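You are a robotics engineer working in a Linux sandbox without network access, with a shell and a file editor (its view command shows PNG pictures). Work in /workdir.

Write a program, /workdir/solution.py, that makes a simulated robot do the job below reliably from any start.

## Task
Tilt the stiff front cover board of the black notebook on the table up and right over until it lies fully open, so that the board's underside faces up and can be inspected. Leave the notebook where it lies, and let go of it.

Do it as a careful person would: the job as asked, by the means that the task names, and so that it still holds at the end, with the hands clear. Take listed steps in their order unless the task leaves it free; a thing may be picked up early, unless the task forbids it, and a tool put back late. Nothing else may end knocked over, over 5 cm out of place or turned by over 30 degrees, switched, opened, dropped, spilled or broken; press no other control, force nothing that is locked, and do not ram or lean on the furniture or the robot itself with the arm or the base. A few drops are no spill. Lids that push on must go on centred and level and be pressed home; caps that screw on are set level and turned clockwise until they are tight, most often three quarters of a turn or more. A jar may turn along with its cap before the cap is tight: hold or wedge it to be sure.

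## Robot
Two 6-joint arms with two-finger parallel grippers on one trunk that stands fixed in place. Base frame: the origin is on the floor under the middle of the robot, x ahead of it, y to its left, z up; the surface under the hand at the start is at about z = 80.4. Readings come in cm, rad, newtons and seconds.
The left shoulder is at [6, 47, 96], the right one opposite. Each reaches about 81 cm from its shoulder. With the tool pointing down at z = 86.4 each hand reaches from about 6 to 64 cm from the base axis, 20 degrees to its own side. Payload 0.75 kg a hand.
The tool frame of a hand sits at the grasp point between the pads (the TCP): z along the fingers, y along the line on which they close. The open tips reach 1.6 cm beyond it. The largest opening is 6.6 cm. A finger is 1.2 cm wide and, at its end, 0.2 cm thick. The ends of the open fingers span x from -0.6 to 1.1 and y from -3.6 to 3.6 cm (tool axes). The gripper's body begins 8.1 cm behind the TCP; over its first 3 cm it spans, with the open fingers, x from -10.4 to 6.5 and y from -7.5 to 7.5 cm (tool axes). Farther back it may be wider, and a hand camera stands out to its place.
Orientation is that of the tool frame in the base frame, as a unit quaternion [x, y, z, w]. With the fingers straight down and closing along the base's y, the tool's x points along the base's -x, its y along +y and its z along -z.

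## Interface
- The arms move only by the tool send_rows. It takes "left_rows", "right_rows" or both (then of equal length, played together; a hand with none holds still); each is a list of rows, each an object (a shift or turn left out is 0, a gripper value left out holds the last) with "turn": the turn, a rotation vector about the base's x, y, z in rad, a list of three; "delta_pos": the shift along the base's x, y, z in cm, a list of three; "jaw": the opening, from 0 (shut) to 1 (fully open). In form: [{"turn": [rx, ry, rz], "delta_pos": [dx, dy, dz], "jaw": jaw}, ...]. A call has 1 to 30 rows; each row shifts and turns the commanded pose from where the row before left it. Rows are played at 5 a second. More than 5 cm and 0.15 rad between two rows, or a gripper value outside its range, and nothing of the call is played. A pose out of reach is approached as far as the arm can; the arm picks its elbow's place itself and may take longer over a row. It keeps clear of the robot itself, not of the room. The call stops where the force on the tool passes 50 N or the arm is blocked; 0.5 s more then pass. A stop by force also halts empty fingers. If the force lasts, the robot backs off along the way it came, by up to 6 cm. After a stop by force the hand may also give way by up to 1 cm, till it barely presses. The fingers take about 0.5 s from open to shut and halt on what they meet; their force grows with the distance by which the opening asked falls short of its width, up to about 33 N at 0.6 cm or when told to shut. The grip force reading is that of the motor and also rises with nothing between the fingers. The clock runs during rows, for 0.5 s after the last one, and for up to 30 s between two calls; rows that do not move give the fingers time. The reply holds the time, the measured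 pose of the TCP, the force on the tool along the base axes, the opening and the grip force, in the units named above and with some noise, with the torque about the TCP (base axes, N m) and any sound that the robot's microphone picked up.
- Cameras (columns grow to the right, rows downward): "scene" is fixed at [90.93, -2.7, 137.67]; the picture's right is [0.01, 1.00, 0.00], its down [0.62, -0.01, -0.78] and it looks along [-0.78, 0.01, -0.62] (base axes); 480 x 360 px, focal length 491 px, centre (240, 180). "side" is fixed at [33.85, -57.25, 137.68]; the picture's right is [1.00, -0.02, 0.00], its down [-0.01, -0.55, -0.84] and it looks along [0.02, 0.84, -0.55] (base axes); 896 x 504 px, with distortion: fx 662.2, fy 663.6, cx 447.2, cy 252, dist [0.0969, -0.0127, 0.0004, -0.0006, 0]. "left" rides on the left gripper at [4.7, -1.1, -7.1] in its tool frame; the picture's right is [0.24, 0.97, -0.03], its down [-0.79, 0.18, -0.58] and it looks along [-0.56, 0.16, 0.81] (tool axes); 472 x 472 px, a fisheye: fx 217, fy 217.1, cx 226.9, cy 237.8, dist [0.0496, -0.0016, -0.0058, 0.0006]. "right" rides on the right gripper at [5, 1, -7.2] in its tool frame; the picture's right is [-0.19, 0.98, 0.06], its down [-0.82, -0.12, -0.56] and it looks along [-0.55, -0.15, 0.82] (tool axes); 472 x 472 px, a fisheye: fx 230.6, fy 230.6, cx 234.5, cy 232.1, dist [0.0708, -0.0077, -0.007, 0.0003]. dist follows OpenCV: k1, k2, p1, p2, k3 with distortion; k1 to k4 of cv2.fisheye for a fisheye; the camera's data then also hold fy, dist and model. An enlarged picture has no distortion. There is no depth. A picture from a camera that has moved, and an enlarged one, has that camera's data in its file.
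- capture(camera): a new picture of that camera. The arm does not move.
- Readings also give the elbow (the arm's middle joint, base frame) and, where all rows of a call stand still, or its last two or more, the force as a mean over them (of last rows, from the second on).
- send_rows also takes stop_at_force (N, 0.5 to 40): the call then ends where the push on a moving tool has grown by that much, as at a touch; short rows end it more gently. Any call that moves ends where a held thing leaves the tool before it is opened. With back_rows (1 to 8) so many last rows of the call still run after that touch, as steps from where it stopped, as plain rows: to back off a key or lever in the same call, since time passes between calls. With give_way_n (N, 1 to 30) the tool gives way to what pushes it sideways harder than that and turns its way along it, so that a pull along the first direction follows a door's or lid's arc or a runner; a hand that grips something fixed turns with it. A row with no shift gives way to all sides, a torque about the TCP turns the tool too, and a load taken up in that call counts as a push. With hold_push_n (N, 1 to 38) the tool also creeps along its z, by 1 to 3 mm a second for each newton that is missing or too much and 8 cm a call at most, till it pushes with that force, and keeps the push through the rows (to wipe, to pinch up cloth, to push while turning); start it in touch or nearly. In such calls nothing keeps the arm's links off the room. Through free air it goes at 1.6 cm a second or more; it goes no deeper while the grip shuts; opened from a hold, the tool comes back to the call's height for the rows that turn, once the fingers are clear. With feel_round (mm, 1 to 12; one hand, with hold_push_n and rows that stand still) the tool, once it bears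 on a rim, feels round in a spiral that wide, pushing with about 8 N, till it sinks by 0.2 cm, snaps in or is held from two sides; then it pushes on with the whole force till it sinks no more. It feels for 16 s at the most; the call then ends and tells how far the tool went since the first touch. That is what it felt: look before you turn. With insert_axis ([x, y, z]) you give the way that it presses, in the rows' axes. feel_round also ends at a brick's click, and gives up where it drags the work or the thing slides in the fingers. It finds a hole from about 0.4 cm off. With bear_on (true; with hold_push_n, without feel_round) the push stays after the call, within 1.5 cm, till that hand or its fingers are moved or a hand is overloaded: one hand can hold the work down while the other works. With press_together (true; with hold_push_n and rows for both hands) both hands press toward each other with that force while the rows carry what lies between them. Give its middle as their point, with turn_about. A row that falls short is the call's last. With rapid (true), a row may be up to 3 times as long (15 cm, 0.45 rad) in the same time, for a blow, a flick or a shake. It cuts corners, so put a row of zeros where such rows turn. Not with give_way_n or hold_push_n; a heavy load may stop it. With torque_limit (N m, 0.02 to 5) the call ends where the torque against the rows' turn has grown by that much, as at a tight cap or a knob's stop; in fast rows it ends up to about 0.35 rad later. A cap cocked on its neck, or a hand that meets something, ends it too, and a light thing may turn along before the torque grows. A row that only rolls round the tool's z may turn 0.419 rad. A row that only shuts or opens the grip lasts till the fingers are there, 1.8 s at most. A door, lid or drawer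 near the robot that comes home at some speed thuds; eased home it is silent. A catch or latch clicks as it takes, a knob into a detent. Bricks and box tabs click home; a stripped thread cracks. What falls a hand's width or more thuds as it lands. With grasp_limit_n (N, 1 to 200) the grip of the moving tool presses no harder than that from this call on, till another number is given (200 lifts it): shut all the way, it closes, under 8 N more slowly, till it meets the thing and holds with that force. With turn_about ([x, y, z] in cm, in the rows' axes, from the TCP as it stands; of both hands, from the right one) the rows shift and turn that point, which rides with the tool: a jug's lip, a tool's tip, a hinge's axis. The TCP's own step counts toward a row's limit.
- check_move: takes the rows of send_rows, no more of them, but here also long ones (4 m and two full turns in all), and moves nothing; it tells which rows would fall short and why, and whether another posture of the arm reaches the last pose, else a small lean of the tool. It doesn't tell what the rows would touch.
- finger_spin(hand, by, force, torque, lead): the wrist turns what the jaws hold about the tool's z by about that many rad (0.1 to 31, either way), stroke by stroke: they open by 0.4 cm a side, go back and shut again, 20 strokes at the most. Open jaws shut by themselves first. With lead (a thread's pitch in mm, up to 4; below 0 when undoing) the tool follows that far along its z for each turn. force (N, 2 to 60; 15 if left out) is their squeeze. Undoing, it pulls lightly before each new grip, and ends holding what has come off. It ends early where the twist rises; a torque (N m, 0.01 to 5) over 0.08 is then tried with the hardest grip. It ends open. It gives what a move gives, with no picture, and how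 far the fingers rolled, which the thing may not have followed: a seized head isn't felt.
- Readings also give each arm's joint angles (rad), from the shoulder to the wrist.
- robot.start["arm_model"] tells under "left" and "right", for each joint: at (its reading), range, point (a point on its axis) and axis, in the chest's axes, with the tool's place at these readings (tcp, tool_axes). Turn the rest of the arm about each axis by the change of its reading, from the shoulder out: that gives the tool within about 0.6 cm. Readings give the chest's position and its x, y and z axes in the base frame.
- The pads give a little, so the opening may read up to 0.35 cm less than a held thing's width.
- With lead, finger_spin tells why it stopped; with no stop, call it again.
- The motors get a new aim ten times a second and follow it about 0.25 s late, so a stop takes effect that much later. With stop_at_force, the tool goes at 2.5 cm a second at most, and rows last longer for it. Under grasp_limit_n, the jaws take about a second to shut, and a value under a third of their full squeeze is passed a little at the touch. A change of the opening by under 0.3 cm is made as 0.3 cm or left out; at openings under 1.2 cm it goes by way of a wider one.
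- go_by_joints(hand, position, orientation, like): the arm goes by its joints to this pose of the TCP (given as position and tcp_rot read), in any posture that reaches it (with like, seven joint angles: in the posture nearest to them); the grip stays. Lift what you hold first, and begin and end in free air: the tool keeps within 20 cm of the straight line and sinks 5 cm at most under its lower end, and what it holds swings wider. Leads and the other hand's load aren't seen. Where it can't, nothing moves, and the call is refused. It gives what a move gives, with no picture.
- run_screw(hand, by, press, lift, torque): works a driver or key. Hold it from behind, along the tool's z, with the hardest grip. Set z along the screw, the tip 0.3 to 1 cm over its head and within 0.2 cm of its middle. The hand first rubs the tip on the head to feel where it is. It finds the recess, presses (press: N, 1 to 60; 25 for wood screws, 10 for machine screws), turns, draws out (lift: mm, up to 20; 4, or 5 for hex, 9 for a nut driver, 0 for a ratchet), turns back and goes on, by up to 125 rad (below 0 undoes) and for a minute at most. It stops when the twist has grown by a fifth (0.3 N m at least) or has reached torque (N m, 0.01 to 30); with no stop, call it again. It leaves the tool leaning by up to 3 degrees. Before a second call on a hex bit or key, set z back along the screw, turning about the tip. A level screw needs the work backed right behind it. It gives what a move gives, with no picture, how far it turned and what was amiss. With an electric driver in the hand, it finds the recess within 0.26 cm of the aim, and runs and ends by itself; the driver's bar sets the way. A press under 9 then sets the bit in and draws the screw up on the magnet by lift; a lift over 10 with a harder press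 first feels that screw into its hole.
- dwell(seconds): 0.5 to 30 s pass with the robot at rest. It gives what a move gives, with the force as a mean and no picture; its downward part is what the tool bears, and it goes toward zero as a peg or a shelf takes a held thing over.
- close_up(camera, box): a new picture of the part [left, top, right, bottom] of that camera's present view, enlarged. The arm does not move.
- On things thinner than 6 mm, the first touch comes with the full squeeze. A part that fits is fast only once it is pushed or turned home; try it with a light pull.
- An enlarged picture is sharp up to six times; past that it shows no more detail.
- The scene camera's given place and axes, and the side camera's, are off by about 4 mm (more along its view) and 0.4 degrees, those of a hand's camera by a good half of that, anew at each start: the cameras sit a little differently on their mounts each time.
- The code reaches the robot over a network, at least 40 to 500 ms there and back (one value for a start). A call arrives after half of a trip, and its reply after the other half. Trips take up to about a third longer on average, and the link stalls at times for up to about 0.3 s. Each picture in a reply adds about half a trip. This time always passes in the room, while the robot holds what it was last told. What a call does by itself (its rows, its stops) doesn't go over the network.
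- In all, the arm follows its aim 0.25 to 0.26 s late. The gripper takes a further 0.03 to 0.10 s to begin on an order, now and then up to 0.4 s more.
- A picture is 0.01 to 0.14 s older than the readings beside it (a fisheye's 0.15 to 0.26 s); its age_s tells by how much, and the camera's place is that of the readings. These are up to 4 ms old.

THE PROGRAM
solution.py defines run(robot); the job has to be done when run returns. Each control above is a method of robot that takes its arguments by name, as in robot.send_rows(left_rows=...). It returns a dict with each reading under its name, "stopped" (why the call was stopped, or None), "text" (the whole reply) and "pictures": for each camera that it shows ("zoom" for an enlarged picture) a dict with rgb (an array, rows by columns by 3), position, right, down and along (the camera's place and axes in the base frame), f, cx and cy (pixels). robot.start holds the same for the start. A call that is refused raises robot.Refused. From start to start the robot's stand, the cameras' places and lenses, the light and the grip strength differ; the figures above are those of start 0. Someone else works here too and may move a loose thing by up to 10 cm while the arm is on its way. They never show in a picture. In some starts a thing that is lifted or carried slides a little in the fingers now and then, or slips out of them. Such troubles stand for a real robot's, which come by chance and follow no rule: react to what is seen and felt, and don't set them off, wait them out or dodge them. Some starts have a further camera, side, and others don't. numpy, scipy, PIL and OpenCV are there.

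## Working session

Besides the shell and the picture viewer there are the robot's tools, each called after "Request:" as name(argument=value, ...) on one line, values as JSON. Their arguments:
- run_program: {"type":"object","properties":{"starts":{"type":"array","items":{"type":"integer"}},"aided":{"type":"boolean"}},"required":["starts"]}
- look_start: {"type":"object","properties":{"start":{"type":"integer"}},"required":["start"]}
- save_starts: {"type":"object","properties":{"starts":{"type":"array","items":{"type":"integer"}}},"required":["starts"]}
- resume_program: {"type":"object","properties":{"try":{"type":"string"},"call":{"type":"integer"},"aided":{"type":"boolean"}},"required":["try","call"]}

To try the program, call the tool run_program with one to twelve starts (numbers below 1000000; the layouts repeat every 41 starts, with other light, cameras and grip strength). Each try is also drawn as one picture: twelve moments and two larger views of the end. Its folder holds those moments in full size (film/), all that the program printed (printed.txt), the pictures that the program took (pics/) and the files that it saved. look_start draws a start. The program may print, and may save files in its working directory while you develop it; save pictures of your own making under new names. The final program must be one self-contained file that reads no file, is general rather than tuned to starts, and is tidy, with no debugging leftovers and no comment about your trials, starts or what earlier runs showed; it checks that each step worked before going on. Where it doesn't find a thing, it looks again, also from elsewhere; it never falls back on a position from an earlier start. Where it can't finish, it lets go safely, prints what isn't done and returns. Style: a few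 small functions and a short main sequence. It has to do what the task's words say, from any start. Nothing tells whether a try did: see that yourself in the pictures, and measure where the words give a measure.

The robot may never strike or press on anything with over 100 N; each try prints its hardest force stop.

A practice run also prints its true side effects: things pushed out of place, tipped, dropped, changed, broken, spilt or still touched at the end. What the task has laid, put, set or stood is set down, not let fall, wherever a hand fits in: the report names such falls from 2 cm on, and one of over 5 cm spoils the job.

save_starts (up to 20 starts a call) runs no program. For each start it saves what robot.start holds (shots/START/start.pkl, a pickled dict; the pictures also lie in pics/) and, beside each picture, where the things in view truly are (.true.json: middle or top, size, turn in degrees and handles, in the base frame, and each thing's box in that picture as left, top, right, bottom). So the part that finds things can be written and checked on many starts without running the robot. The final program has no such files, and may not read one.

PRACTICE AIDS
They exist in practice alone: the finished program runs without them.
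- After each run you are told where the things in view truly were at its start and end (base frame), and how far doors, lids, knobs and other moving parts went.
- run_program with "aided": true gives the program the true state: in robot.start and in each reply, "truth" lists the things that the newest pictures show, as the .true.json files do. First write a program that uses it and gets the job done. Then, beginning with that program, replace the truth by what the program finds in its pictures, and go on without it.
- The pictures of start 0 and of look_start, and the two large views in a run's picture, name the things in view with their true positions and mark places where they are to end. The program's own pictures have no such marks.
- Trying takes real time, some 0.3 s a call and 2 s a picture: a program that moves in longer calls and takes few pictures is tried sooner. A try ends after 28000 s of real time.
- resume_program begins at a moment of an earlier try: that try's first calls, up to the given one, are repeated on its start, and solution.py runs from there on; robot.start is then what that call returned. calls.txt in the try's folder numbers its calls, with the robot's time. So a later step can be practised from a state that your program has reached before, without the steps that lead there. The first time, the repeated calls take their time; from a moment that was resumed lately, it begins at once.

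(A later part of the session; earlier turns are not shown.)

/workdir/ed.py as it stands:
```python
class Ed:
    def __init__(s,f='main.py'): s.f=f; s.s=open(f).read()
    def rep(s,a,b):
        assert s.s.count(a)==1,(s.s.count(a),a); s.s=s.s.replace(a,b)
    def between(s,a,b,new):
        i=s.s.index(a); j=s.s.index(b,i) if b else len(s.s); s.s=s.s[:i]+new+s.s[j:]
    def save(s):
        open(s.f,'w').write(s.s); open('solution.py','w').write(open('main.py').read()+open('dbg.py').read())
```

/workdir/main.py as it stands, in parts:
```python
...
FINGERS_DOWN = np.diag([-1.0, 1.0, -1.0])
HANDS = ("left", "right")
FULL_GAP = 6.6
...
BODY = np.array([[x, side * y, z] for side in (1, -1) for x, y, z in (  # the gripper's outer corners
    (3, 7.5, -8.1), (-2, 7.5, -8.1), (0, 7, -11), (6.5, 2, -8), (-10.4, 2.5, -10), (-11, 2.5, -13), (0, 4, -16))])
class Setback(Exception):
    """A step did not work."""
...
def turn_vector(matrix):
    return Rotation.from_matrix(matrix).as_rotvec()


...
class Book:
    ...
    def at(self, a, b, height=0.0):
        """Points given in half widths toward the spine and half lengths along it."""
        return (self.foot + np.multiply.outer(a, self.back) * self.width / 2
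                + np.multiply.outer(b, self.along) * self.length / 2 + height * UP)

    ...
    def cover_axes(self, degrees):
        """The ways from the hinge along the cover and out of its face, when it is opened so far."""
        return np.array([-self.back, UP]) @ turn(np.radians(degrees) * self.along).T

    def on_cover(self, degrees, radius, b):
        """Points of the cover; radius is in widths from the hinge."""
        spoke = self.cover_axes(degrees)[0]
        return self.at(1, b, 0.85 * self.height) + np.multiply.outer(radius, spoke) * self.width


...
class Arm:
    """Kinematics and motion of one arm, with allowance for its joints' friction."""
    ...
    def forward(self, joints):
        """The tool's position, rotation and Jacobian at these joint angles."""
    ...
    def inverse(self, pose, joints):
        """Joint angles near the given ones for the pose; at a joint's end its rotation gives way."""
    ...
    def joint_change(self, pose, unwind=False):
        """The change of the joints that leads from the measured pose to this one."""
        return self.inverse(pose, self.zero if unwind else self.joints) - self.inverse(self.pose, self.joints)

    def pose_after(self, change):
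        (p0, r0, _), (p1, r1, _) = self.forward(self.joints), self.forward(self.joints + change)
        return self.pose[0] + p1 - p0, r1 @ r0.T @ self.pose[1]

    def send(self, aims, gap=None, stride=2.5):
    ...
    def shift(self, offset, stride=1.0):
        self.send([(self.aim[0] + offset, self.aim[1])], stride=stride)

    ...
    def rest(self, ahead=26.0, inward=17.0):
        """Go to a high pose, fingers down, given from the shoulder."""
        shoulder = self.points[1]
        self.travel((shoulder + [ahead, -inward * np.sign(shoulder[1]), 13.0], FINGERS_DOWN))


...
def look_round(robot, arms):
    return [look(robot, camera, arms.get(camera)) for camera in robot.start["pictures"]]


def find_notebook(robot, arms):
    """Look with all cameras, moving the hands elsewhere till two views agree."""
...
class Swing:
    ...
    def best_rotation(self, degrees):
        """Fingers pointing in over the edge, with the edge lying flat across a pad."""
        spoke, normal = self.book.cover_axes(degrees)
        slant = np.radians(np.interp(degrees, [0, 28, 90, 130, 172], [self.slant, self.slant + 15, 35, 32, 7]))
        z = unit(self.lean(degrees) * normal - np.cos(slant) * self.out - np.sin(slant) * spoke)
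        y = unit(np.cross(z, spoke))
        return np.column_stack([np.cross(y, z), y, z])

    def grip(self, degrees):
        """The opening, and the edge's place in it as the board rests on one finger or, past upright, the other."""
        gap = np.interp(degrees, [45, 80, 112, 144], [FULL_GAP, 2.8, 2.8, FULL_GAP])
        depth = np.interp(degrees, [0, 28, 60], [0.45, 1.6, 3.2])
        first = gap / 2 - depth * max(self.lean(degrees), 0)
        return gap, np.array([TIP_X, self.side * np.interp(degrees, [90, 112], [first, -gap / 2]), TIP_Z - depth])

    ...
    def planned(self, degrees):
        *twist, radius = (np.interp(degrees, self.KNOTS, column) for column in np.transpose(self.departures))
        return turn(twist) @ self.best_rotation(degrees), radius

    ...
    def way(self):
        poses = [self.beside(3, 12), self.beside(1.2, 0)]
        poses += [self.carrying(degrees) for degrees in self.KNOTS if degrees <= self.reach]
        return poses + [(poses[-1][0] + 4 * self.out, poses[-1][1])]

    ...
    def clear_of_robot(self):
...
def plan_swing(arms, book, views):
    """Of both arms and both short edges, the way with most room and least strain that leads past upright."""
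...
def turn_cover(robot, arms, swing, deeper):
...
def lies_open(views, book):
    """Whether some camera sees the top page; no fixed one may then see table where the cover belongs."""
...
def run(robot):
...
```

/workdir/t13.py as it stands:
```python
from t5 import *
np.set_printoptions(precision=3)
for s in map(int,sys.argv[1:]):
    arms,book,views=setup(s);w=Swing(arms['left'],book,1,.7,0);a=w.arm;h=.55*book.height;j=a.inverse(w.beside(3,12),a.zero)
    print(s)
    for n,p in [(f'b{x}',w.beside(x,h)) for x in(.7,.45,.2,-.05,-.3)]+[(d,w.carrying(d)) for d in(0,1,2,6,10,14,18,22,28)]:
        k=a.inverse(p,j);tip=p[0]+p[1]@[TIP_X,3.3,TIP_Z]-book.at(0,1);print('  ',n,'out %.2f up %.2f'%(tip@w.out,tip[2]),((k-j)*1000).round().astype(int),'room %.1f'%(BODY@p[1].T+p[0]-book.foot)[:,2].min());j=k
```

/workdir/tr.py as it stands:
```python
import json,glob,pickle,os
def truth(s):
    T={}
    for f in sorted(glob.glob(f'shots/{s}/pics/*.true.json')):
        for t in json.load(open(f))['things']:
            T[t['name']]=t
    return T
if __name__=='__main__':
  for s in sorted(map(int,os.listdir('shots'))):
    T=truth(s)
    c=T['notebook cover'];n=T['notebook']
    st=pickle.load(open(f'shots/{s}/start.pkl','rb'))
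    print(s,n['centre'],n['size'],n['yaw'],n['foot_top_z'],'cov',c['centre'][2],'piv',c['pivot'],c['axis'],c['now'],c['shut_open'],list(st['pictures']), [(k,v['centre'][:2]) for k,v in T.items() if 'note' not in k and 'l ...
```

View /workdir/my/z.png

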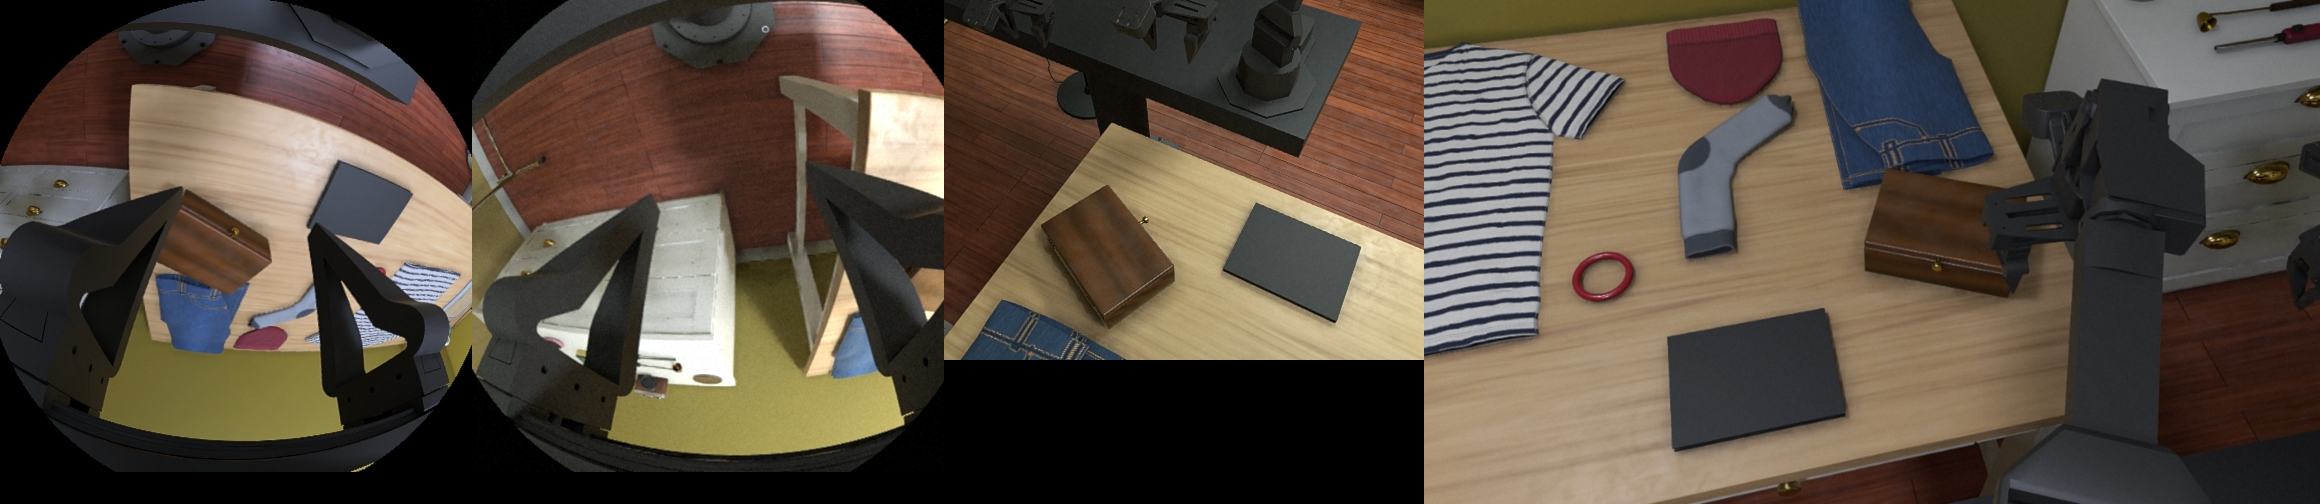

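View /workdir/runs/020_start43/film.png

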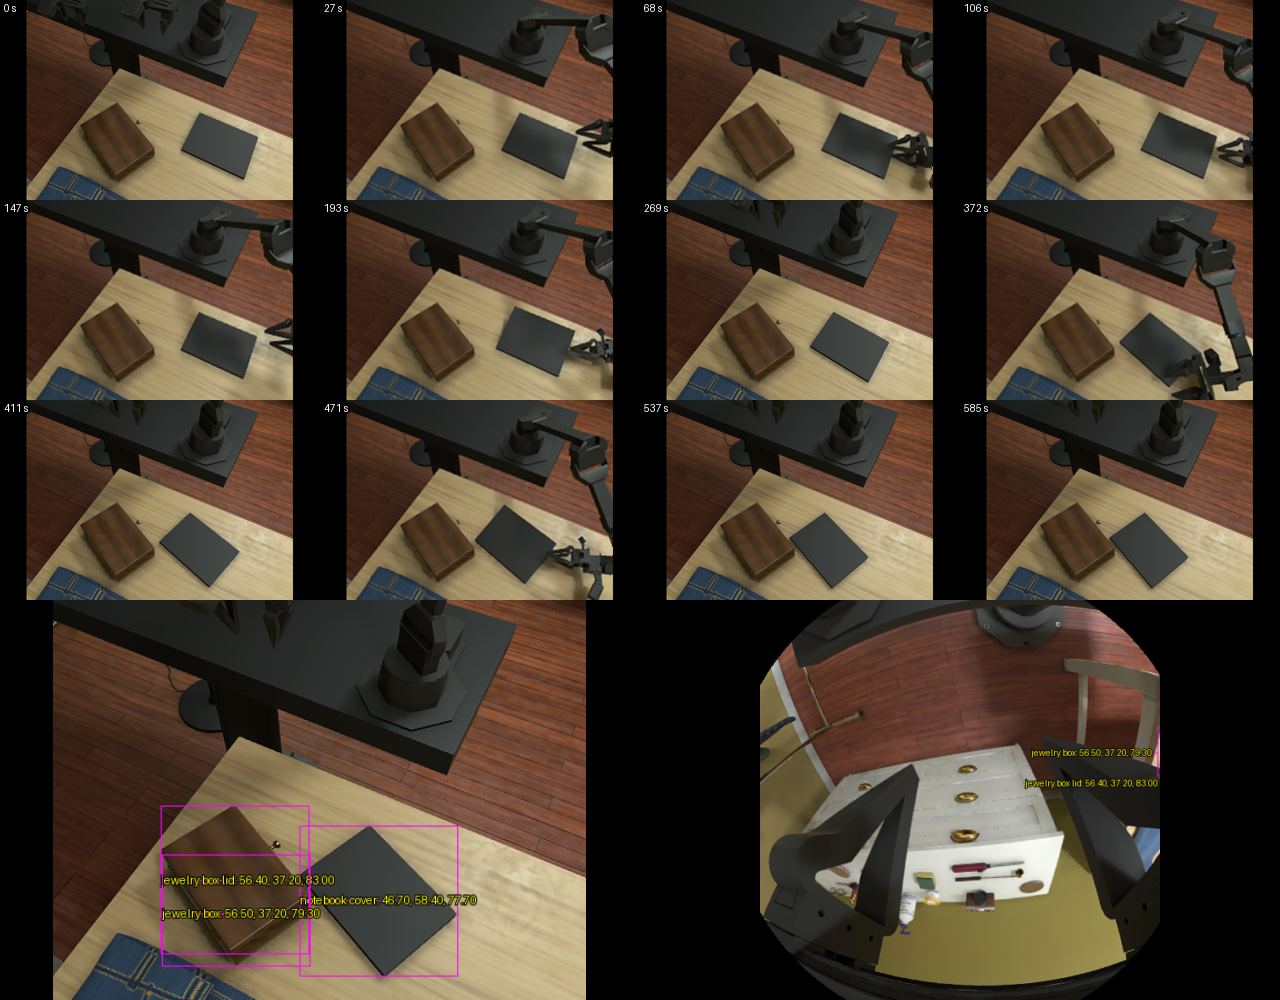

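```bash
cd /workdir && cp main.py main_v5.py && cat > e1.py <<'EOF'
from ed import Ed
e=Ed()
e.between('    def travel(self, pose):','    def shift(', '''    def route(self, pose):
        """The poses of a long move in which all joints turn evenly."""
        change = self.joint_change(pose, unwind=True)
        return [self.pose_after(change * part) for part in np.linspace(0, 1, 16)[1:]]

    def travel(self, pose):
        self.send(self.route(pose), FULL_GAP)
        self.lags[:] = self.joint_change(self.aim)

''')
e.between('    def plan(self, radius):','    def planned(', '''    def strains(self, x, degrees, next_twist=None):
        """How far joints and radius (x) are from holding the cover well, clear of the table."""
        place, rot, _ = self.arm.forward(x[:6])
        miss = place + rot @ self.grip(degrees)[1] - self.book.on_cover(degrees, x[6], self.side)
        twist = turn_vector(rot @ self.best_rotation(degrees).T)
        tilt = np.cross(twist, self.book.cover_axes(degrees)[1]) * np.interp(degrees, [0, 120], [10, 3])
        room = (BODY @ rot.T + place - self.book.foot)[:, 2] - np.interp(degrees, [0, 60], [0.7, 2.5])
        slide = x[6] - np.interp(degrees, [50, 115], [self.radius, 0.5])
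        jerk = [] if next_twist is None else 2 * (twist - next_twist)
        return np.r_[twist, tilt, 10 * miss, 3 * np.minimum(room, 0), 4 * slide, jerk]

    def plan(self):
        """Depart from the best rotation and radius, smoothly, as far as the joints and the table demand."""
        def ease(x, *args):
            return least_squares(self.strains, np.clip(x, *bounds), bounds=bounds, args=args, max_nfev=100, ftol=1e-4)

        bounds = np.r_[self.arm.easy_range, [[0.35, 0.8]]].T
        x = np.r_[self.arm.inverse((self.book.at(-1, self.side, 10), FINGERS_DOWN), self.arm.zero), self.radius]
        for degrees in self.KNOTS[::2]:
            x = ease(x, degrees).x
        twist, strains, self.departures = None, [], []
        for degrees in self.KNOTS[::-1]:
            result = ease(x, degrees, twist)
            x, twist = result.x, result.fun[:3]
            strains.insert(0, np.linalg.norm(result.fun))
            self.departures.insert(0, (*twist, x[6]))
        self.strain, self.reach = max(strains), self.KNOTS[np.maximum.accumulate(strains) < 4].max(initial=0)

''')
e.rep('self.arm, self.book, self.side, self.slant = arm, book, side, slant','self.arm, self.book, self.side, self.radius, self.slant = arm, book, side, radius, slant')
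e.rep('self.plan(radius)','self.plan()')
e.between('    def clear_of_robot(self):','        rows = [{"delta_pos": (b[0]', '''    def clear_of_robot(self):
        arm, (above, (place, rot), *swinging, _) = self.arm, self.way()
        poses = arm.route(above) + [(place - [2.5, 0, 0], rot)] + swinging
''')
e.between('def run(robot):','', '''def run(robot):
    arms = {hand: Arm(robot, hand) for hand in HANDS}
    try:
        book, views = find_notebook(robot, arms)
        pushed = np.zeros(2)
        for deeper in (0.0, 0.1, 0.25, 0.4, 0.2):
            for arm in arms.values():
                arm.rest()
            swing = plan_swing(arms, book, views + look_round(robot, arms))
            turn_cover(robot, arms, swing, deeper)
            if swing.reached > 80 and lies_open(look_round(robot, arms), swing.book):
                print("The cover lies fully open.")
                return
            before, (book, views) = book, find_notebook(robot, arms)
            pushed += (book.foot - before.foot)[:2] * (swing.reached > 0)
            if np.linalg.norm(pushed) > 3.3:
                raise Setback("another try would push the notebook out of place")
        raise Setback("the cover still lies shut")
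    except (Setback, robot.Refused) as trouble:
        print(f"Not done, the cover is not laid open: {trouble}.")
''')
e.rep('raise Setback("it is off the pages but does not lie flat")','raise Setback("it is off the pages but does not lie flat")')
e.save()
EOF
python e1.py; python t13.py 37 1 43; python t5.py | cut -c1-150
```

```text
37
   b0.7 out 0.70 up 0.65 [  76  370 -150  100  -30 -237] room 2.5
   b0.45 out 0.45 up 0.65 [  2  12  19  82  32 -59] room 2.2
   b0.2 out 0.20 up 0.65 [  3  14  18  78  37 -54] room 1.8
   b-0.05 out -0.05 up 0.65 [  4  16  16  74  41 -49] room 1.4
   b-0.3 out -0.30 up 0.65 [  6  17  15  70  44 -43] room 1.0
   0 out -0.41 up 0.82 [  2   5  10  36  26 -19] room 1.0
   1 out -0.45 up 0.98 [-2  3  4  9 18  6] room 0.9
   2 out -0.49 up 1.14 [-2  3  4 10 18  6] room 0.9
   6 out -0.65 up 1.82 [-2 10 18 48 68 27] room 0.9
   10 out -0.81 up 2.53 [ 4  8 20 60 63 30] room 0.9
   14 out -0.97 up 3.26 [11  5 22 72 57 36] room 1.1
   18 out -1.13 up 3.98 [-4 19  1 31 70 54] room 1.1
   22 out -1.29 up 4.69 [ 0 17  0 37 62 62] room 1.2
   28 out -1.52 up 5.57 [ 11  24  -1  74  77 104] room 1.4
1
   b0.7 out 0.70 up 0.67 [  44  411 -192   67   50 -190] room 2.6
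   b0.45 out 0.45 up 0.67 [  7  18  14  75  53 -47] room 2.2
   b0.2 out 0.20 up 0.67 [  9  20  12  69  56 -39] room 1.8
   b-0.05 out -0.05 up 0.67 [ 11  21  10  64  58 -32] room 1.4
   b-0.3 out -0.30 up 0.67 [ 12  23   8  60  60 -26] room 1.0
   0 out -0.41 up 0.85 [  6   8   7  31  34 -10] room 1.0
   1 out -0.45 up 1.01 [-1  4  4  6 22 10] room 0.9
   2 out -0.49 up 1.18 [ 0  4  4  7 21 10] room 0.9
   6 out -0.65 up 1.88 [ 4 15 14 38 83 43] room 0.9
   10 out -0.82 up 2.60 [12 13 14 53 77 48] room 0.9
   14 out -0.98 up 3.36 [19 10 14 67 69 54] room 1.1
   18 out -1.14 up 4.09 [ 0 22  0 28 78 65] room 1.1
   22 out -1.30 up 4.80 [ 3 20 -3 35 68 73] room 1.2
   28 out -1.53 up 5.69 [ 16  27  -8  75  83 123] room 1.4
43
   b0.7 out 0.70 up 0.74 [  56   42  248 -203 -284 -292] room 2.6
   b0.45 out 0.45 up 0.74 [-10   9   4  35   9  22] room 2.2
   b0.2 out 0.20 up 0.74 [-10   8   7  35   7  21] room 1.8
   b-0.05 out -0.05 up 0.74 [-10   7   9  35   5  20] room 1.5
   b-0.3 out -0.30 up 0.74 [-10   6  12  35   4  19] room 1.1
   0 out -0.40 up 0.96 [-5  2  2 23  6 17] room 1.1
   1 out -0.44 up 1.15 [-2  4 -5 11 10 21] room 1.1
   2 out -0.47 up 1.34 [-2  3 -4 12  9 21] room 1.2
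   6 out -0.63 up 2.09 [-10   7  -7  50  25  84] room 1.3
   10 out -0.78 up 2.87 [-10  -2  10  53   9  84] room 1.4
   14 out -0.92 up 3.65 [-11 -11  26  54  -6  82] room 1.7
   18 out -1.07 up 4.44 [-3  8 -8 51 18 94] room 1.9
   22 out -1.21 up 5.21 [-2  2  0 50  7 96] room 2.2
   28 out -1.42 up 6.19 [ -3  -8  23  67 -15 137] room 2.7
0 [40.   -0.1  80.4   0.04 15.5   1.35] l+1 0.2 0.000 | l-1 15.3 0.122 | r+1 16.6 0.117 | r-1 0.2 0.188 t 3.8
1 [31.5  -0.1  72.    0.12 14.3   1.36] l+1 0.3 0.000 | l-1 4.4 0.062 | r+1 10.0 0.129 | r-1 0.3 0.121 t 3.6
2 [40.4  67.4  76.4   0.01 15.9   1.36] l+1 1.4 0.013 | l-1 0.1 0.170 | r+1 598.4 0.000 | r-1 407.2 0.089 t 2.4
3 [35.5  -5.   75.9   0.04 15.3   1.35] l+1 0.2 0.013 | l-1 42.9 0.196 | r+1 3.1 0.129 | r-1 0.2 0.022 t 3.8
4 [38.8   3.9  82.   -0.03 16.2   1.36] l+1 0.1 0.000 | l-1 3.6 0.179 | r+1 34.4 0.227 | r-1 0.3 0.214 t 3.8
5 [42.6   5.7  81.9   0.09 15.1   1.36] l+1 0.2 0.000 | l-1 3.5 0.112 | r+1 62.2 0.207 | r-1 0.9 0.116 t 3.7
6 [40.1  -0.4  79.8  -0.02 15.1   1.36] l+1 0.2 0.000 | l-1 18.7 0.122 | r+1 13.1 0.138 | r-1 0.2 0.116 t 3.6
7 [30.8   2.2  74.3   0.11 15.6   1.35] l+1 0.2 0.022 | l-1 2.9 0.134 | r+1 27.6 0.209 | r-1 0.2 0.232 t 3.7
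8 [43.    5.7  80.2  -0.12 17.1   1.35] l+1 0.2 0.000 | l-1 13.0 0.194 | r+1 87.6 0.302 | r-1 0.5 0.196 t 3.8
9 [41.8  -8.3  81.8  -0.11 15.7   1.36] l+1 1.1 0.000 | l-1 83.5 0.188 | r+1 3.1 0.107 | r-1 0.2 0.183 t 3.7
10 [37.3   3.5  84.2  -0.01 16.    1.35] l+1 0.1 0.000 | l-1 3.2 0.165 | r+1 16.5 0.112 | r-1 0.3 0.085 t 3.7
11 [42.9  -7.2  80.7  -0.12 17.2   1.35] l+1 1.2 0.000 | l-1 99.8 0.107 | r+1 4.7 0.057 | r-1 0.0 0.170 t 3.7
12 [35.1   2.   72.9   0.02 14.5   1.35] l+1 0.3 0.000 | l-1 6.7 0.052 | r+1 32.0 0.107 | r-1 0.3 0.223 t 3.5
13 [31.7  -4.   72.9  -0.08 13.7   1.35] l+1 0.4 0.018 | l-1 26.4 0.198 | r+1 2.7 0.170 | r-1 0.4 0.205 t 3.6
14 [35.    7.3  75.5   0.09 15.    1.35] l+1 0.3 0.009 | l-1 2.7 0.112 | r+1 61.9 0.136 | r-1 0.3 0.036 t 3.7
15 [30.9   4.9  74.7   0.09 15.2   1.35] l+1 0.2 0.058 | l-1 2.6 0.134 | r+1 31.5 0.196 | r-1 0.2 0.228 t 3.7
16 [39.7   6.7  75.1   0.08 16.1   1.35] l+1 0.1 0.009 | l-1 4.0 0.147 | r+1 97.6 0.230 | r-1 0.5 0.254 t 3.6
17 [33.9  10.8  76.4   0.   15.    1.36] l+1 0.3 0.013 | l-1 2.4 0.080 | r+1 81.8 0.270 | r-1 0.3 0.192 t 3.5
18 [37.3   4.6  74.1   0.06 15.5   1.35] l+1 0.2 0.000 | l-1 4.0 0.114 | r+1 63.7 0.129 | r-1 0.2 0.228 t 3.8
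19 [33.2   5.3  75.1   0.11 15.4   1.35] l+1 0.2 0.018 | l-1 2.7 0.103 | r+1 44.9 0.149 | r-1 0.2 0.138 t 3.8
20 [41.8  -2.6  81.5  -0.1  16.7   1.36] l+1 0.6 0.000 | l-1 52.1 0.214 | r+1 13.1 0.194 | r-1 0.1 0.143 t 4.1
21 [33.5  -0.7  72.7  -0.01 14.3   1.35] l+1 0.3 0.000 | l-1 15.6 0.066 | r+1 7.0 0.062 | r-1 0.3 0.214 t 3.7
22 [43.4  -1.3  84.4  -0.1  17.3   1.36] l+1 0.8 0.000 | l-1 47.8 0.171 | r+1 24.9 0.170 | r-1 0.3 0.232 t 4.0
23 [40.    0.   82.1  -0.03 16.8   1.35] l+1 0.2 0.004 | l-1 21.3 0.148 | r+1 19.4 0.102 | r-1 0.2 0.188 t 3.8
24 [37.1   1.   73.1  -0.09 13.9   1.35] l+1 0.4 0.031 | l-1 18.1 0.133 | r+1 25.5 0.093 | r-1 0.4 0.076 t 3.7
25 [43.9   4.2  82.6   0.05 16.5   1.36] l+1 0.2 0.000 | l-1 12.3 0.056 | r+1 68.4 0.183 | r-1 0.8 0.134 t 3.9
26 [42.1   4.8  81.4   0.03 17.4   1.36] l+1 0.1 0.013 | l-1 10.4 0.081 | r+1 81.3 0.161 | r-1 0.6 0.161 t 3.9
27 [38.8  -1.   74.7   0.08 14.5   1.36] l+1 0.3 0.027 | l-1 30.8 0.054 | r+1 22.4 0.115 | r-1 0.3 0.080 t 3.7
28 [38.1  -2.8  80.8  -0.02 15.4   1.36] l+1 0.2 0.000 | l-1 22.6 0.209 | r+1 3.5 0.103 | r-1 0.2 0.009 t 3.8
29 [40.7   5.7  82.3   0.06 15.    1.36] l+1 0.3 0.036 | l-1 3.1 0.170 | r+1 48.7 0.200 | r-1 0.6 0.134 t 3.8
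30 [38.8   6.4  82.5   0.09 17.2   1.35] l+1 0.0 0.000 | l-1 3.1 0.152 | r+1 64.1 0.179 | r-1 0.6 0.125 t 3.9
31 [42.9  -0.3  82.7  -0.08 15.8   1.35] l+1 0.5 0.000 | l-1 29.4 0.167 | r+1 21.7 0.159 | r-1 0.3 0.170 t 3.8
32 [33.7  -0.3  71.9   0.02 13.3   1.35] l+1 0.4 0.022 | l-1 10.9 0.086 | r+1 8.7 0.129 | r-1 0.4 0.183 t 3.6
33 [40.3  -2.   83.1  -0.11 17.4   1.35] l+1 0.5 0.000 | l-1 40.0 0.195 | r+1 9.4 0.162 | r-1 0.1 0.156 t 3.9
34 [40.8  -0.1  82.9  -0.02 16.3   1.35] l+1 0.3 0.000 | l-1 19.1 0.153 | r+1 16.9 0.143 | r-1 0.2 0.188 t 3.7
35 [42.8   1.1  82.1  -0.1  15.4   1.36] l+1 0.4 0.000 | l-1 19.1 0.163 | r+1 27.8 0.173 | r-1 0.3 0.129 t 3.8
36 [39.2   3.5  76.6   0.05 15.9   1.36] l+1 0.1 0.000 | l-1 9.0 0.162 | r+1 62.8 0.208 | r-1 0.2 0.143 t 3.6
37 [36.4   3.1  74.    0.03 13.9   1.36] l+1 0.4 0.000 | l-1 3.4 0.049 | r+1 35.4 0.095 | r-1 0.4 0.179 t 3.7
38 [40.7  -0.5  81.1   0.1  16.1   1.35] l+1 0.1 0.000 | l-1 21.3 0.214 | r+1 20.8 0.209 | r-1 0.3 0.121 t 3.7
39 [39.1  -2.2  82.8  -0.03 16.2   1.36] l+1 0.3 0.000 | l-1 23.8 0.192 | r+1 4.4 0.167 | r-1 0.1 0.134 t 3.9
40 [33.8  -2.4  74.   -0.02 13.7   1.36] l+1 0.4 0.000 | l-1 17.2 0.117 | r+1 3.1 0.107 | r-1 0.4 0.161 t 3.6
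```

Request:
run_program(starts=[33], aided=true)

```text
start 33: the program ran to its end; ended at 123 s after 101 calls; force stops 0; side effects: none; picture: runs/021_start33/film.png
truly, at the start (base frame, cm): notebook cover middle [40.3, -2.0, 84.5], turned to -0.0 degrees (shut 0.0, open 180.0); notebook middle [40.3, -2.0, 83.8], turned 174.0 degrees; jewelry box lid middle [50.9, -36.6, 90.3], turned to -0.0 degrees (shut 0.0, open 102.0); jewelry box middle [50.9, -36.6, 86.3], turned 115.0 degrees; red bangle middle [64.5, 16.6, 83.8], turned 84.0 degrees
truly, at the end (base frame, cm): notebook cover middle [57.6, -4.3, 84.3], turned to 179.9 degrees (shut 0.0, open 180.0); jewelry box lid middle [50.9, -36.6, 90.3], turned to -0.0 degrees (shut 0.0, open 102.0); jewelry box middle [50.9, -36.6, 86.3], turned 115.0 degrees; notebook middle [40.3, -2.4, 83.8], turned 174.0 degrees; red bangle middle [64.5, 16.6, 83.8], turned 84.0 degrees
truly, parts that move: notebook cover turns from 0 (shut) to 180 (open) degrees: -0 at the start, -0 to 179.9 on the way, 179.9 at the end; jewelry box lid turns from 0 (shut) to 102 (open) degrees: -0 at the start, -0 to -0 on the way, -0 at the end
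The cover lies fully open.
```

Request:
run_program(starts=[1,7,8,9,11,13,17,35,36,38,40,42], aided=true)

```text
start 1: the program ran to its end; ended at 108 s after 94 calls; force stops 0; side effects: none; picture: runs/022_start1/film.png
truly, at the start (base frame, cm): notebook cover middle [31.5, -0.1, 73.1], turned to -0.0 degrees (shut 0.0, open 180.0); notebook middle [31.5, -0.1, 72.5], turned -173.0 degrees; red bangle middle [48.8, 20.6, 72.6], turned 97.0 degrees; jewelry box lid middle [52.5, -30.9, 78.3], turned to -0.0 degrees (shut 0.0, open 102.0); jewelry box middle [52.6, -30.9, 74.8], turned 82.0 degrees; gray sock middle [67.8, 3.8, 72.8], its own corners (two of the hem, then the upper outer ends) [[82.7, -6.7, 73.1], [70.4, 11.2, 72.8], [50.7, 9.4, 72.8], [51.5, 2.8, 73.1]], the middle of its top edge [73.4, 1.8, 72.3], 100% lying open
truly, at the end (base frame, cm): notebook cover middle [45.4, 1.3, 73.0], turned to 179.5 degrees (shut 0.0, open 180.0); jewelry box lid middle [52.5, -30.9, 78.3], turned to -0.0 degrees (shut 0.0, open 102.0); jewelry box middle [52.6, -30.9, 74.8], turned 82.0 degrees; red bangle middle [48.8, 20.6, 72.6], turned 97.0 degrees
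truly, parts that move: notebook cover turns from 0 (shut) to 180 (open) degrees: -0 at the start, -0 to 179.5 on the way, 179.5 at the end; jewelry box lid turns from 0 (shut) to 102 (open) degrees: -0 at the start, -0 to -0 on the way, -0 at the end
The cover lies fully open.

start 7: the program ran to its end; ended at 175 s after 121 calls; force stops 0; side effects: none; picture: runs/022_start7/film.png
truly, at the start (base frame, cm): notebook cover middle [30.8, 2.2, 75.5], turned to -0.0 degrees (shut 0.0, open 180.0); jewelry box lid middle [46.4, -29.1, 80.8], turned to -0.0 degrees (shut 0.0, open 102.0); notebook middle [30.8, 2.2, 74.8], turned -174.0 degrees; jewelry box middle [46.5, -29.1, 77.2], turned 121.0 degrees; red bangle middle [48.8, 23.5, 74.9], turned 96.0 degrees
truly, at the end (base frame, cm): notebook cover middle [46.5, 3.4, 75.3], turned to 179.8 degrees (shut 0.0, open 180.0); jewelry box lid middle [46.4, -29.1, 80.8], turned to -0.0 degrees (shut 0.0, open 102.0); jewelry box middle [46.5, -29.1, 77.2], turned 121.0 degrees; red bangle middle [48.8, 23.5, 74.9], turned 96.0 degrees; notebook middle [31.0, 1.7, 74.8], turned -174.0 degrees
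truly, parts that move: notebook cover turns from 0 (shut) to 180 (open) degrees: -0 at the start, -0 to 179.8 on the way, 179.8 at the end; jewelry box lid turns from 0 (shut) to 102 (open) degrees: -0 at the start, -0 to -0 on the way, -0 at the end
The cover lies fully open.

start 8: the program ran to its end; ended at 140 s after 107 calls; force stops 0; side effects: none; picture: runs/022_start8/film.png
truly, at the start (base frame, cm): notebook cover middle [43.0, 5.7, 81.5], turned to -0.0 degrees (shut 0.0, open 180.0); notebook middle [43.0, 5.7, 80.8], turned 173.0 degrees; jewelry box lid middle [54.4, -31.9, 87.3], turned to -0.0 degrees (shut 0.0, open 102.0); jewelry box middle [54.4, -31.9, 83.3], turned 106.0 degrees; right table drawer middle [45.5, 3.3, 68.8], slid to 3.82 (shut 0.0, open 34.3); red bangle middle [67.2, 23.7, 80.8], turned 83.0 degrees
truly, at the end (base frame, cm): notebook cover middle [60.3, 3.1, 81.3], turned to 179.9 degrees (shut 0.0, open 180.0); jewelry box lid middle [54.4, -31.9, 87.3], turned to -0.0 degrees (shut 0.0, open 102.0); jewelry box middle [54.4, -31.9, 83.3], turned 106.0 degrees; notebook middle [43.4, 5.0, 80.8], turned 173.0 degrees
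truly, parts that move: notebook cover turns from 0 (shut) to 180 (open) degrees: -0 at the start, -0 to 179.9 on the way, 179.9 at the end; jewelry box lid turns from 0 (shut) to 102 (open) degrees: -0 at the start, -0 to -0 on the way, -0 at the end; right table drawer slides from 0 (shut) to 343 (open) mm: 38.2 at the start, 38.2 to 38.2 on the way, 38.2 at the end
The cover lies fully open.

start 9: the program ran to its end; ended at 114 s after 87 calls; force stops 0; side effects: none; picture: runs/022_start9/film.png
truly, at the start (base frame, cm): notebook cover middle [41.8, -8.3, 83.1], turned to -0.0 degrees (shut 0.0, open 180.0); notebook middle [41.8, -8.3, 82.4], turned 174.0 degrees; red bangle middle [66.1, 10.2, 82.5], turned 84.0 degrees; jewelry box lid middle [54.9, -40.0, 89.0], turned to -0.0 degrees (shut 0.0, open 102.0); jewelry box middle [54.9, -40.0, 85.0], turned 50.0 degrees
truly, at the end (base frame, cm): notebook cover middle [56.8, -10.3, 82.9], turned to 179.4 degrees (shut 0.0, open 180.0); jewelry box lid middle [54.9, -40.0, 89.0], turned to -0.0 degrees (shut 0.0, open 102.0); notebook middle [41.2, -9.0, 82.4], turned 175.0 degrees; jewelry box middle [54.9, -40.0, 85.0], turned 50.0 degrees
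truly, parts that move: notebook cover turns from 0 (shut) to 180 (open) degrees: -0 at the start, -0 to 179.4 on the way, 179.4 at the end; jewelry box lid turns from 0 (shut) to 102 (open) degrees: -0 at the start, -0 to -0 on the way, -0 at the end; right table drawer slides from 0 (shut) to 347 (open) mm: -0 at the start, -0 to -0 on the way, -0 at the end
The cover lies fully open.

start 11: the program ran to its end; ended at 109 s after 90 calls; force stops 0; side effects: none; picture: runs/022_start11/film.png
truly, at the start (base frame, cm): notebook cover middle [42.9, -7.2, 82.0], turned to -0.0 degrees (shut 0.0, open 180.0); notebook middle [42.9, -7.2, 81.3], turned 173.0 degrees; jewelry box lid middle [55.7, -40.4, 87.7], turned to -0.0 degrees (shut 0.0, open 102.0); red bangle middle [67.0, 10.8, 81.3], turned 83.0 degrees; right table drawer middle [46.0, -9.7, 69.3], slid to 3.15 (shut 0.0, open 34.2); jewelry box middle [55.7, -40.4, 83.8], turned 45.0 degrees
truly, at the end (base frame, cm): notebook cover middle [59.6, -9.7, 81.8], turned to 179.9 degrees (shut 0.0, open 180.0); jewelry box lid middle [55.7, -40.4, 87.7], turned to -0.0 degrees (shut 0.0, open 102.0); jewelry box middle [55.7, -40.4, 83.8], turned 45.0 degrees; notebook middle [42.5, -7.7, 81.3], turned 173.0 degrees
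truly, parts that move: notebook cover turns from 0 (shut) to 180 (open) degrees: -0 at the start, -0 to 179.9 on the way, 179.9 at the end; jewelry box lid turns from 0 (shut) to 102 (open) degrees: -0 at the start, -0 to -0 on the way, -0 at the end; right table drawer slides from 0 (shut) to 342 (open) mm: 31.5 at the start, 31.5 to 31.5 on the way, 31.5 at the end
The cover lies fully open.

start 13: the program ran to its end; ended at 128 s after 95 calls; force stops 0; side effects: none; picture: runs/022_start13/film.png
truly, at the start (base frame, cm): notebook cover middle [31.7, -4.0, 73.9], turned to -0.0 degrees (shut 0.0, open 180.0); jewelry box lid middle [46.3, -31.7, 79.2], turned to -0.0 degrees (shut 0.0, open 102.0); jewelry box middle [46.4, -31.7, 75.7], turned 108.0 degrees; notebook middle [31.7, -4.0, 73.3], turned 175.0 degrees; red bangle middle [52.7, 13.0, 73.4], turned 85.0 degrees; gray sock middle [68.0, -7.2, 73.6], its own corners (two of the hem, then the upper outer ends) [[80.6, -20.4, 73.9], [72.0, -0.5, 73.6], [52.4, 1.7, 73.7], [51.8, -5.0, 73.9]], the middle of its top edge [73.2, -10.3, 73.1], 100% lying open; jeans middle [80.7, -35.9, 73.7], its own corners (two of the hem, then the upper outer ends) [[58.8, -23.1, 73.0], [58.7, -24.2, 73.7], [58.2, -30.9, 74.3], [59.4, -30.0, 74.3]], the middle of its top edge [58.2, -47.7, 74.2], 31% lying open
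truly, at the end (base frame, cm): notebook cover middle [45.2, -5.8, 73.8], turned to 179.4 degrees (shut 0.0, open 180.0); jewelry box lid middle [46.3, -31.7, 79.2], turned to -0.0 degrees (shut 0.0, open 102.0); jewelry box middle [46.4, -31.7, 75.7], turned 108.0 degrees; notebook middle [31.6, -4.6, 73.3], turned 175.0 degrees; red bangle middle [52.7, 13.0, 73.4], turned 85.0 degrees
truly, parts that move: notebook cover turns from 0 (shut) to 180 (open) degrees: -0 at the start, -0 to 179.4 on the way, 179.4 at the end; jewelry box lid turns from 0 (shut) to 102 (open) degrees: -0 at the start, -0 to -0 on the way, -0 at the end
The cover lies fully open.

start 17: the program ran to its end; ended at 115 s after 93 calls; force stops 0; side effects: none; picture: runs/022_start17/film.png
truly, at the start (base frame, cm): notebook cover middle [33.9, 10.8, 77.5], turned to -0.0 degrees (shut 0.0, open 180.0); jewelry box lid middle [48.1, -19.0, 82.9], turned to -0.0 degrees (shut 0.0, open 102.0); notebook middle [33.9, 10.8, 76.9], turned -180.0 degrees; jewelry box middle [48.1, -19.0, 79.3], turned 59.0 degrees; red bangle middle [54.2, 30.2, 77.0], turned 90.0 degrees; gray sock middle [71.9, 10.5, 77.2], its own corners (two of the hem, then the upper outer ends) [[86.1, -2.1, 77.5], [75.5, 17.8, 77.1], [54.9, 18.4, 77.2], [54.9, 11.4, 77.5]], the middle of its top edge [77.5, 7.8, 76.6], 100% lying open
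truly, at the end (base frame, cm): notebook cover middle [49.8, 8.5, 77.4], turned to 179.7 degrees (shut 0.0, open 180.0); jewelry box lid middle [48.1, -19.0, 82.9], turned to -0.0 degrees (shut 0.0, open 102.0); jewelry box middle [48.1, -19.0, 79.3], turned 59.0 degrees; notebook middle [34.8, 9.4, 76.9], turned 176.0 degrees; red bangle middle [54.2, 30.2, 77.0], turned 90.0 degrees
truly, parts that move: notebook cover turns from 0 (shut) to 180 (open) degrees: -0 at the start, -0 to 179.7 on the way, 179.7 at the end; jewelry box lid turns from 0 (shut) to 102 (open) degrees: -0 at the start, -0 to -0 on the way, -0 at the end
The cover lies fully open.

start 35: the program ran to its end; ended at 139 s after 99 calls; force stops 0; side effects: none; picture: runs/022_start35/film.png
truly, at the start (base frame, cm): notebook cover middle [42.8, 1.1, 83.3], turned to -0.0 degrees (shut 0.0, open 180.0); notebook middle [42.8, 1.1, 82.6], turned 174.0 degrees; right table drawer middle [45.8, -1.3, 70.4], slid to 3.41 (shut 0.0, open 35.1); jewelry box lid middle [58.5, -34.3, 89.3], turned to -0.0 degrees (shut 0.0, open 102.0); jewelry box middle [58.5, -34.4, 85.3], turned 58.0 degrees; red bangle middle [67.1, 20.1, 82.7], turned 84.0 degrees
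truly, at the end (base frame, cm): notebook cover middle [58.1, -0.4, 83.2], turned to 179.2 degrees (shut 0.0, open 180.0); jewelry box lid middle [58.5, -34.3, 89.3], turned to -0.0 degrees (shut 0.0, open 102.0); jewelry box middle [58.5, -34.4, 85.3], turned 58.0 degrees; notebook middle [42.8, 1.1, 82.6], turned 174.0 degrees; red bangle middle [67.1, 20.1, 82.7], turned 84.0 degrees
truly, parts that move: notebook cover turns from 0 (shut) to 180 (open) degrees: -0 at the start, -0 to 179.2 on the way, 179.2 at the end; right table drawer slides from 0 (shut) to 351 (open) mm: 34.1 at the start, 34.1 to 34.1 on the way, 34.1 at the end; jewelry box lid turns from 0 (shut) to 102 (open) degrees: -0 at the start, -0 to -0 on the way, -0 at the end
The cover lies fully open.

start 36: the program ran to its end; ended at 115 s after 94 calls; force stops 0; side effects: none; picture: runs/022_start36/film.png
truly, at the start (base frame, cm): notebook cover middle [39.2, 3.5, 77.8], turned to -0.0 degrees (shut 0.0, open 180.0); notebook middle [39.2, 3.5, 77.1], turned -177.0 degrees; red bangle middle [58.5, 24.0, 77.1], turned 93.0 degrees; jewelry box lid middle [58.8, -30.6, 83.1], turned to -0.0 degrees (shut 0.0, open 102.0)
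truly, at the end (base frame, cm): notebook cover middle [55.0, 3.8, 77.6], turned to 179.7 degrees (shut 0.0, open 180.0); jewelry box lid middle [58.8, -30.6, 83.1], turned to -0.0 degrees (shut 0.0, open 102.0); jewelry box middle [58.8, -30.6, 79.5], turned 93.0 degrees; red bangle middle [58.5, 24.0, 77.1], turned 93.0 degrees; notebook middle [39.1, 3.0, 77.1], turned -177.0 degrees
truly, parts that move: notebook cover turns from 0 (shut) to 180 (open) degrees: -0 at the start, -0 to 179.7 on the way, 179.7 at the end; jewelry box lid turns from 0 (shut) to 102 (open) degrees: -0 at the start, -0 to -0 on the way, -0 at the end
The cover lies fully open.

start 38: the program ran to its end; ended at 117 s after 97 calls; force stops 0; side effects: none; picture: runs/022_start38/film.png
truly, at the start (base frame, cm): notebook cover middle [40.7, -0.5, 82.4], turned to -0.0 degrees (shut 0.0, open 180.0); notebook middle [40.7, -0.5, 81.7], turned -174.0 degrees; red bangle middle [60.3, 22.5, 81.7], turned 96.0 degrees; jewelry box lid middle [61.8, -31.3, 88.2], turned to -0.0 degrees (shut 0.0, open 102.0); jewelry box middle [61.9, -31.3, 84.2], turned 68.0 degrees
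truly, at the end (base frame, cm): notebook cover middle [56.7, 0.8, 82.2], turned to 179.5 degrees (shut 0.0, open 180.0); jewelry box lid middle [61.8, -31.3, 88.2], turned to -0.0 degrees (shut 0.0, open 102.0); jewelry box middle [61.9, -31.3, 84.2], turned 68.0 degrees; red bangle middle [60.3, 22.5, 81.7], turned 96.0 degrees; notebook middle [40.7, -0.8, 81.7], turned -174.0 degrees
truly, parts that move: notebook cover turns from 0 (shut) to 180 (open) degrees: -0 at the start, -0 to 179.5 on the way, 179.5 at the end; jewelry box lid turns from 0 (shut) to 102 (open) degrees: -0 at the start, -0 to -0 on the way, -0 at the end
The cover lies fully open.

start 40: the program ran to its end; ended at 121 s after 96 calls; force stops 0; side effects: none; picture: runs/022_start40/film.png
truly, at the start (base frame, cm): notebook cover middle [33.8, -2.4, 75.1], turned to -0.0 degrees (shut 0.0, open 180.0); jewelry box lid middle [46.7, -31.9, 80.4], turned to -0.0 degrees (shut 0.0, open 102.0); jewelry box middle [46.8, -31.9, 76.9], turned 80.0 degrees; notebook middle [33.8, -2.4, 74.5], turned 179.0 degrees; red bangle middle [54.1, 15.9, 74.6], turned 89.0 degrees; gray sock middle [70.8, -3.7, 74.8], its own corners (two of the hem, then the upper outer ends) [[84.3, -16.3, 75.1], [74.5, 3.4, 74.8], [54.4, 4.4, 74.8], [54.3, -2.3, 75.1]], the middle of its top edge [76.1, -6.5, 74.3], 100% lying open
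truly, at the end (base frame, cm): notebook cover middle [47.5, -3.1, 75.0], turned to 179.4 degrees (shut 0.0, open 180.0); jewelry box lid middle [46.7, -31.9, 80.4], turned to -0.0 degrees (shut 0.0, open 102.0); jewelry box middle [46.8, -31.9, 76.9], turned 80.0 degrees; red bangle middle [54.1, 15.9, 74.6], turned 89.0 degrees; notebook middle [33.8, -2.7, 74.5], turned 179.0 degrees
truly, parts that move: notebook cover turns from 0 (shut) to 180 (open) degrees: -0 at the start, -0 to 179.4 on the way, 179.4 at the end; jewelry box lid turns from 0 (shut) to 102 (open) degrees: -0 at the start, -0 to -0 on the way, -0 at the end
The cover lies fully open.

start 42: the program ran to its end; ended at 131 s after 98 calls; force stops 0; side effects: none; picture: runs/022_start42/film.png
truly, at the start (base frame, cm): notebook cover middle [31.5, -0.2, 73.1], turned to -0.0 degrees (shut 0.0, open 180.0); red bangle middle [48.8, 20.6, 72.6], turned 97.0 degrees; notebook middle [31.5, -0.2, 72.5], turned -173.0 degrees; jewelry box lid middle [52.5, -30.9, 78.3], turned to -0.0 degrees (shut 0.0, open 102.0); jewelry box middle [52.5, -30.9, 74.8], turned 82.0 degrees; gray sock middle [67.8, 3.7, 72.8], its own corners (two of the hem, then the upper outer ends) [[82.7, -6.7, 73.1], [70.4, 11.1, 72.8], [50.7, 9.4, 72.8], [51.5, 2.8, 73.1]], the middle of its top edge [73.4, 1.7, 72.3], 100% lying open
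truly, at the end (base frame, cm): notebook cover middle [45.2, 0.9, 73.0], turned to 179.6 degrees (shut 0.0, open 180.0); jewelry box lid middle [52.5, -30.9, 78.3], turned to -0.0 degrees (shut 0.0, open 102.0); jewelry box middle [52.5, -30.9, 74.8], turned 82.0 degrees; red bangle middle [48.8, 20.6, 72.6], turned 97.0 degrees
truly, parts that move: notebook cover turns from 0 (shut) to 180 (open) degrees: -0 at the start, -0 to 179.6 on the way, 179.6 at the end; jewelry box lid turns from 0 (shut) to 102 (open) degrees: -0 at the start, -0 to -0 on the way, -0 at the end
The cover lies fully open.
```

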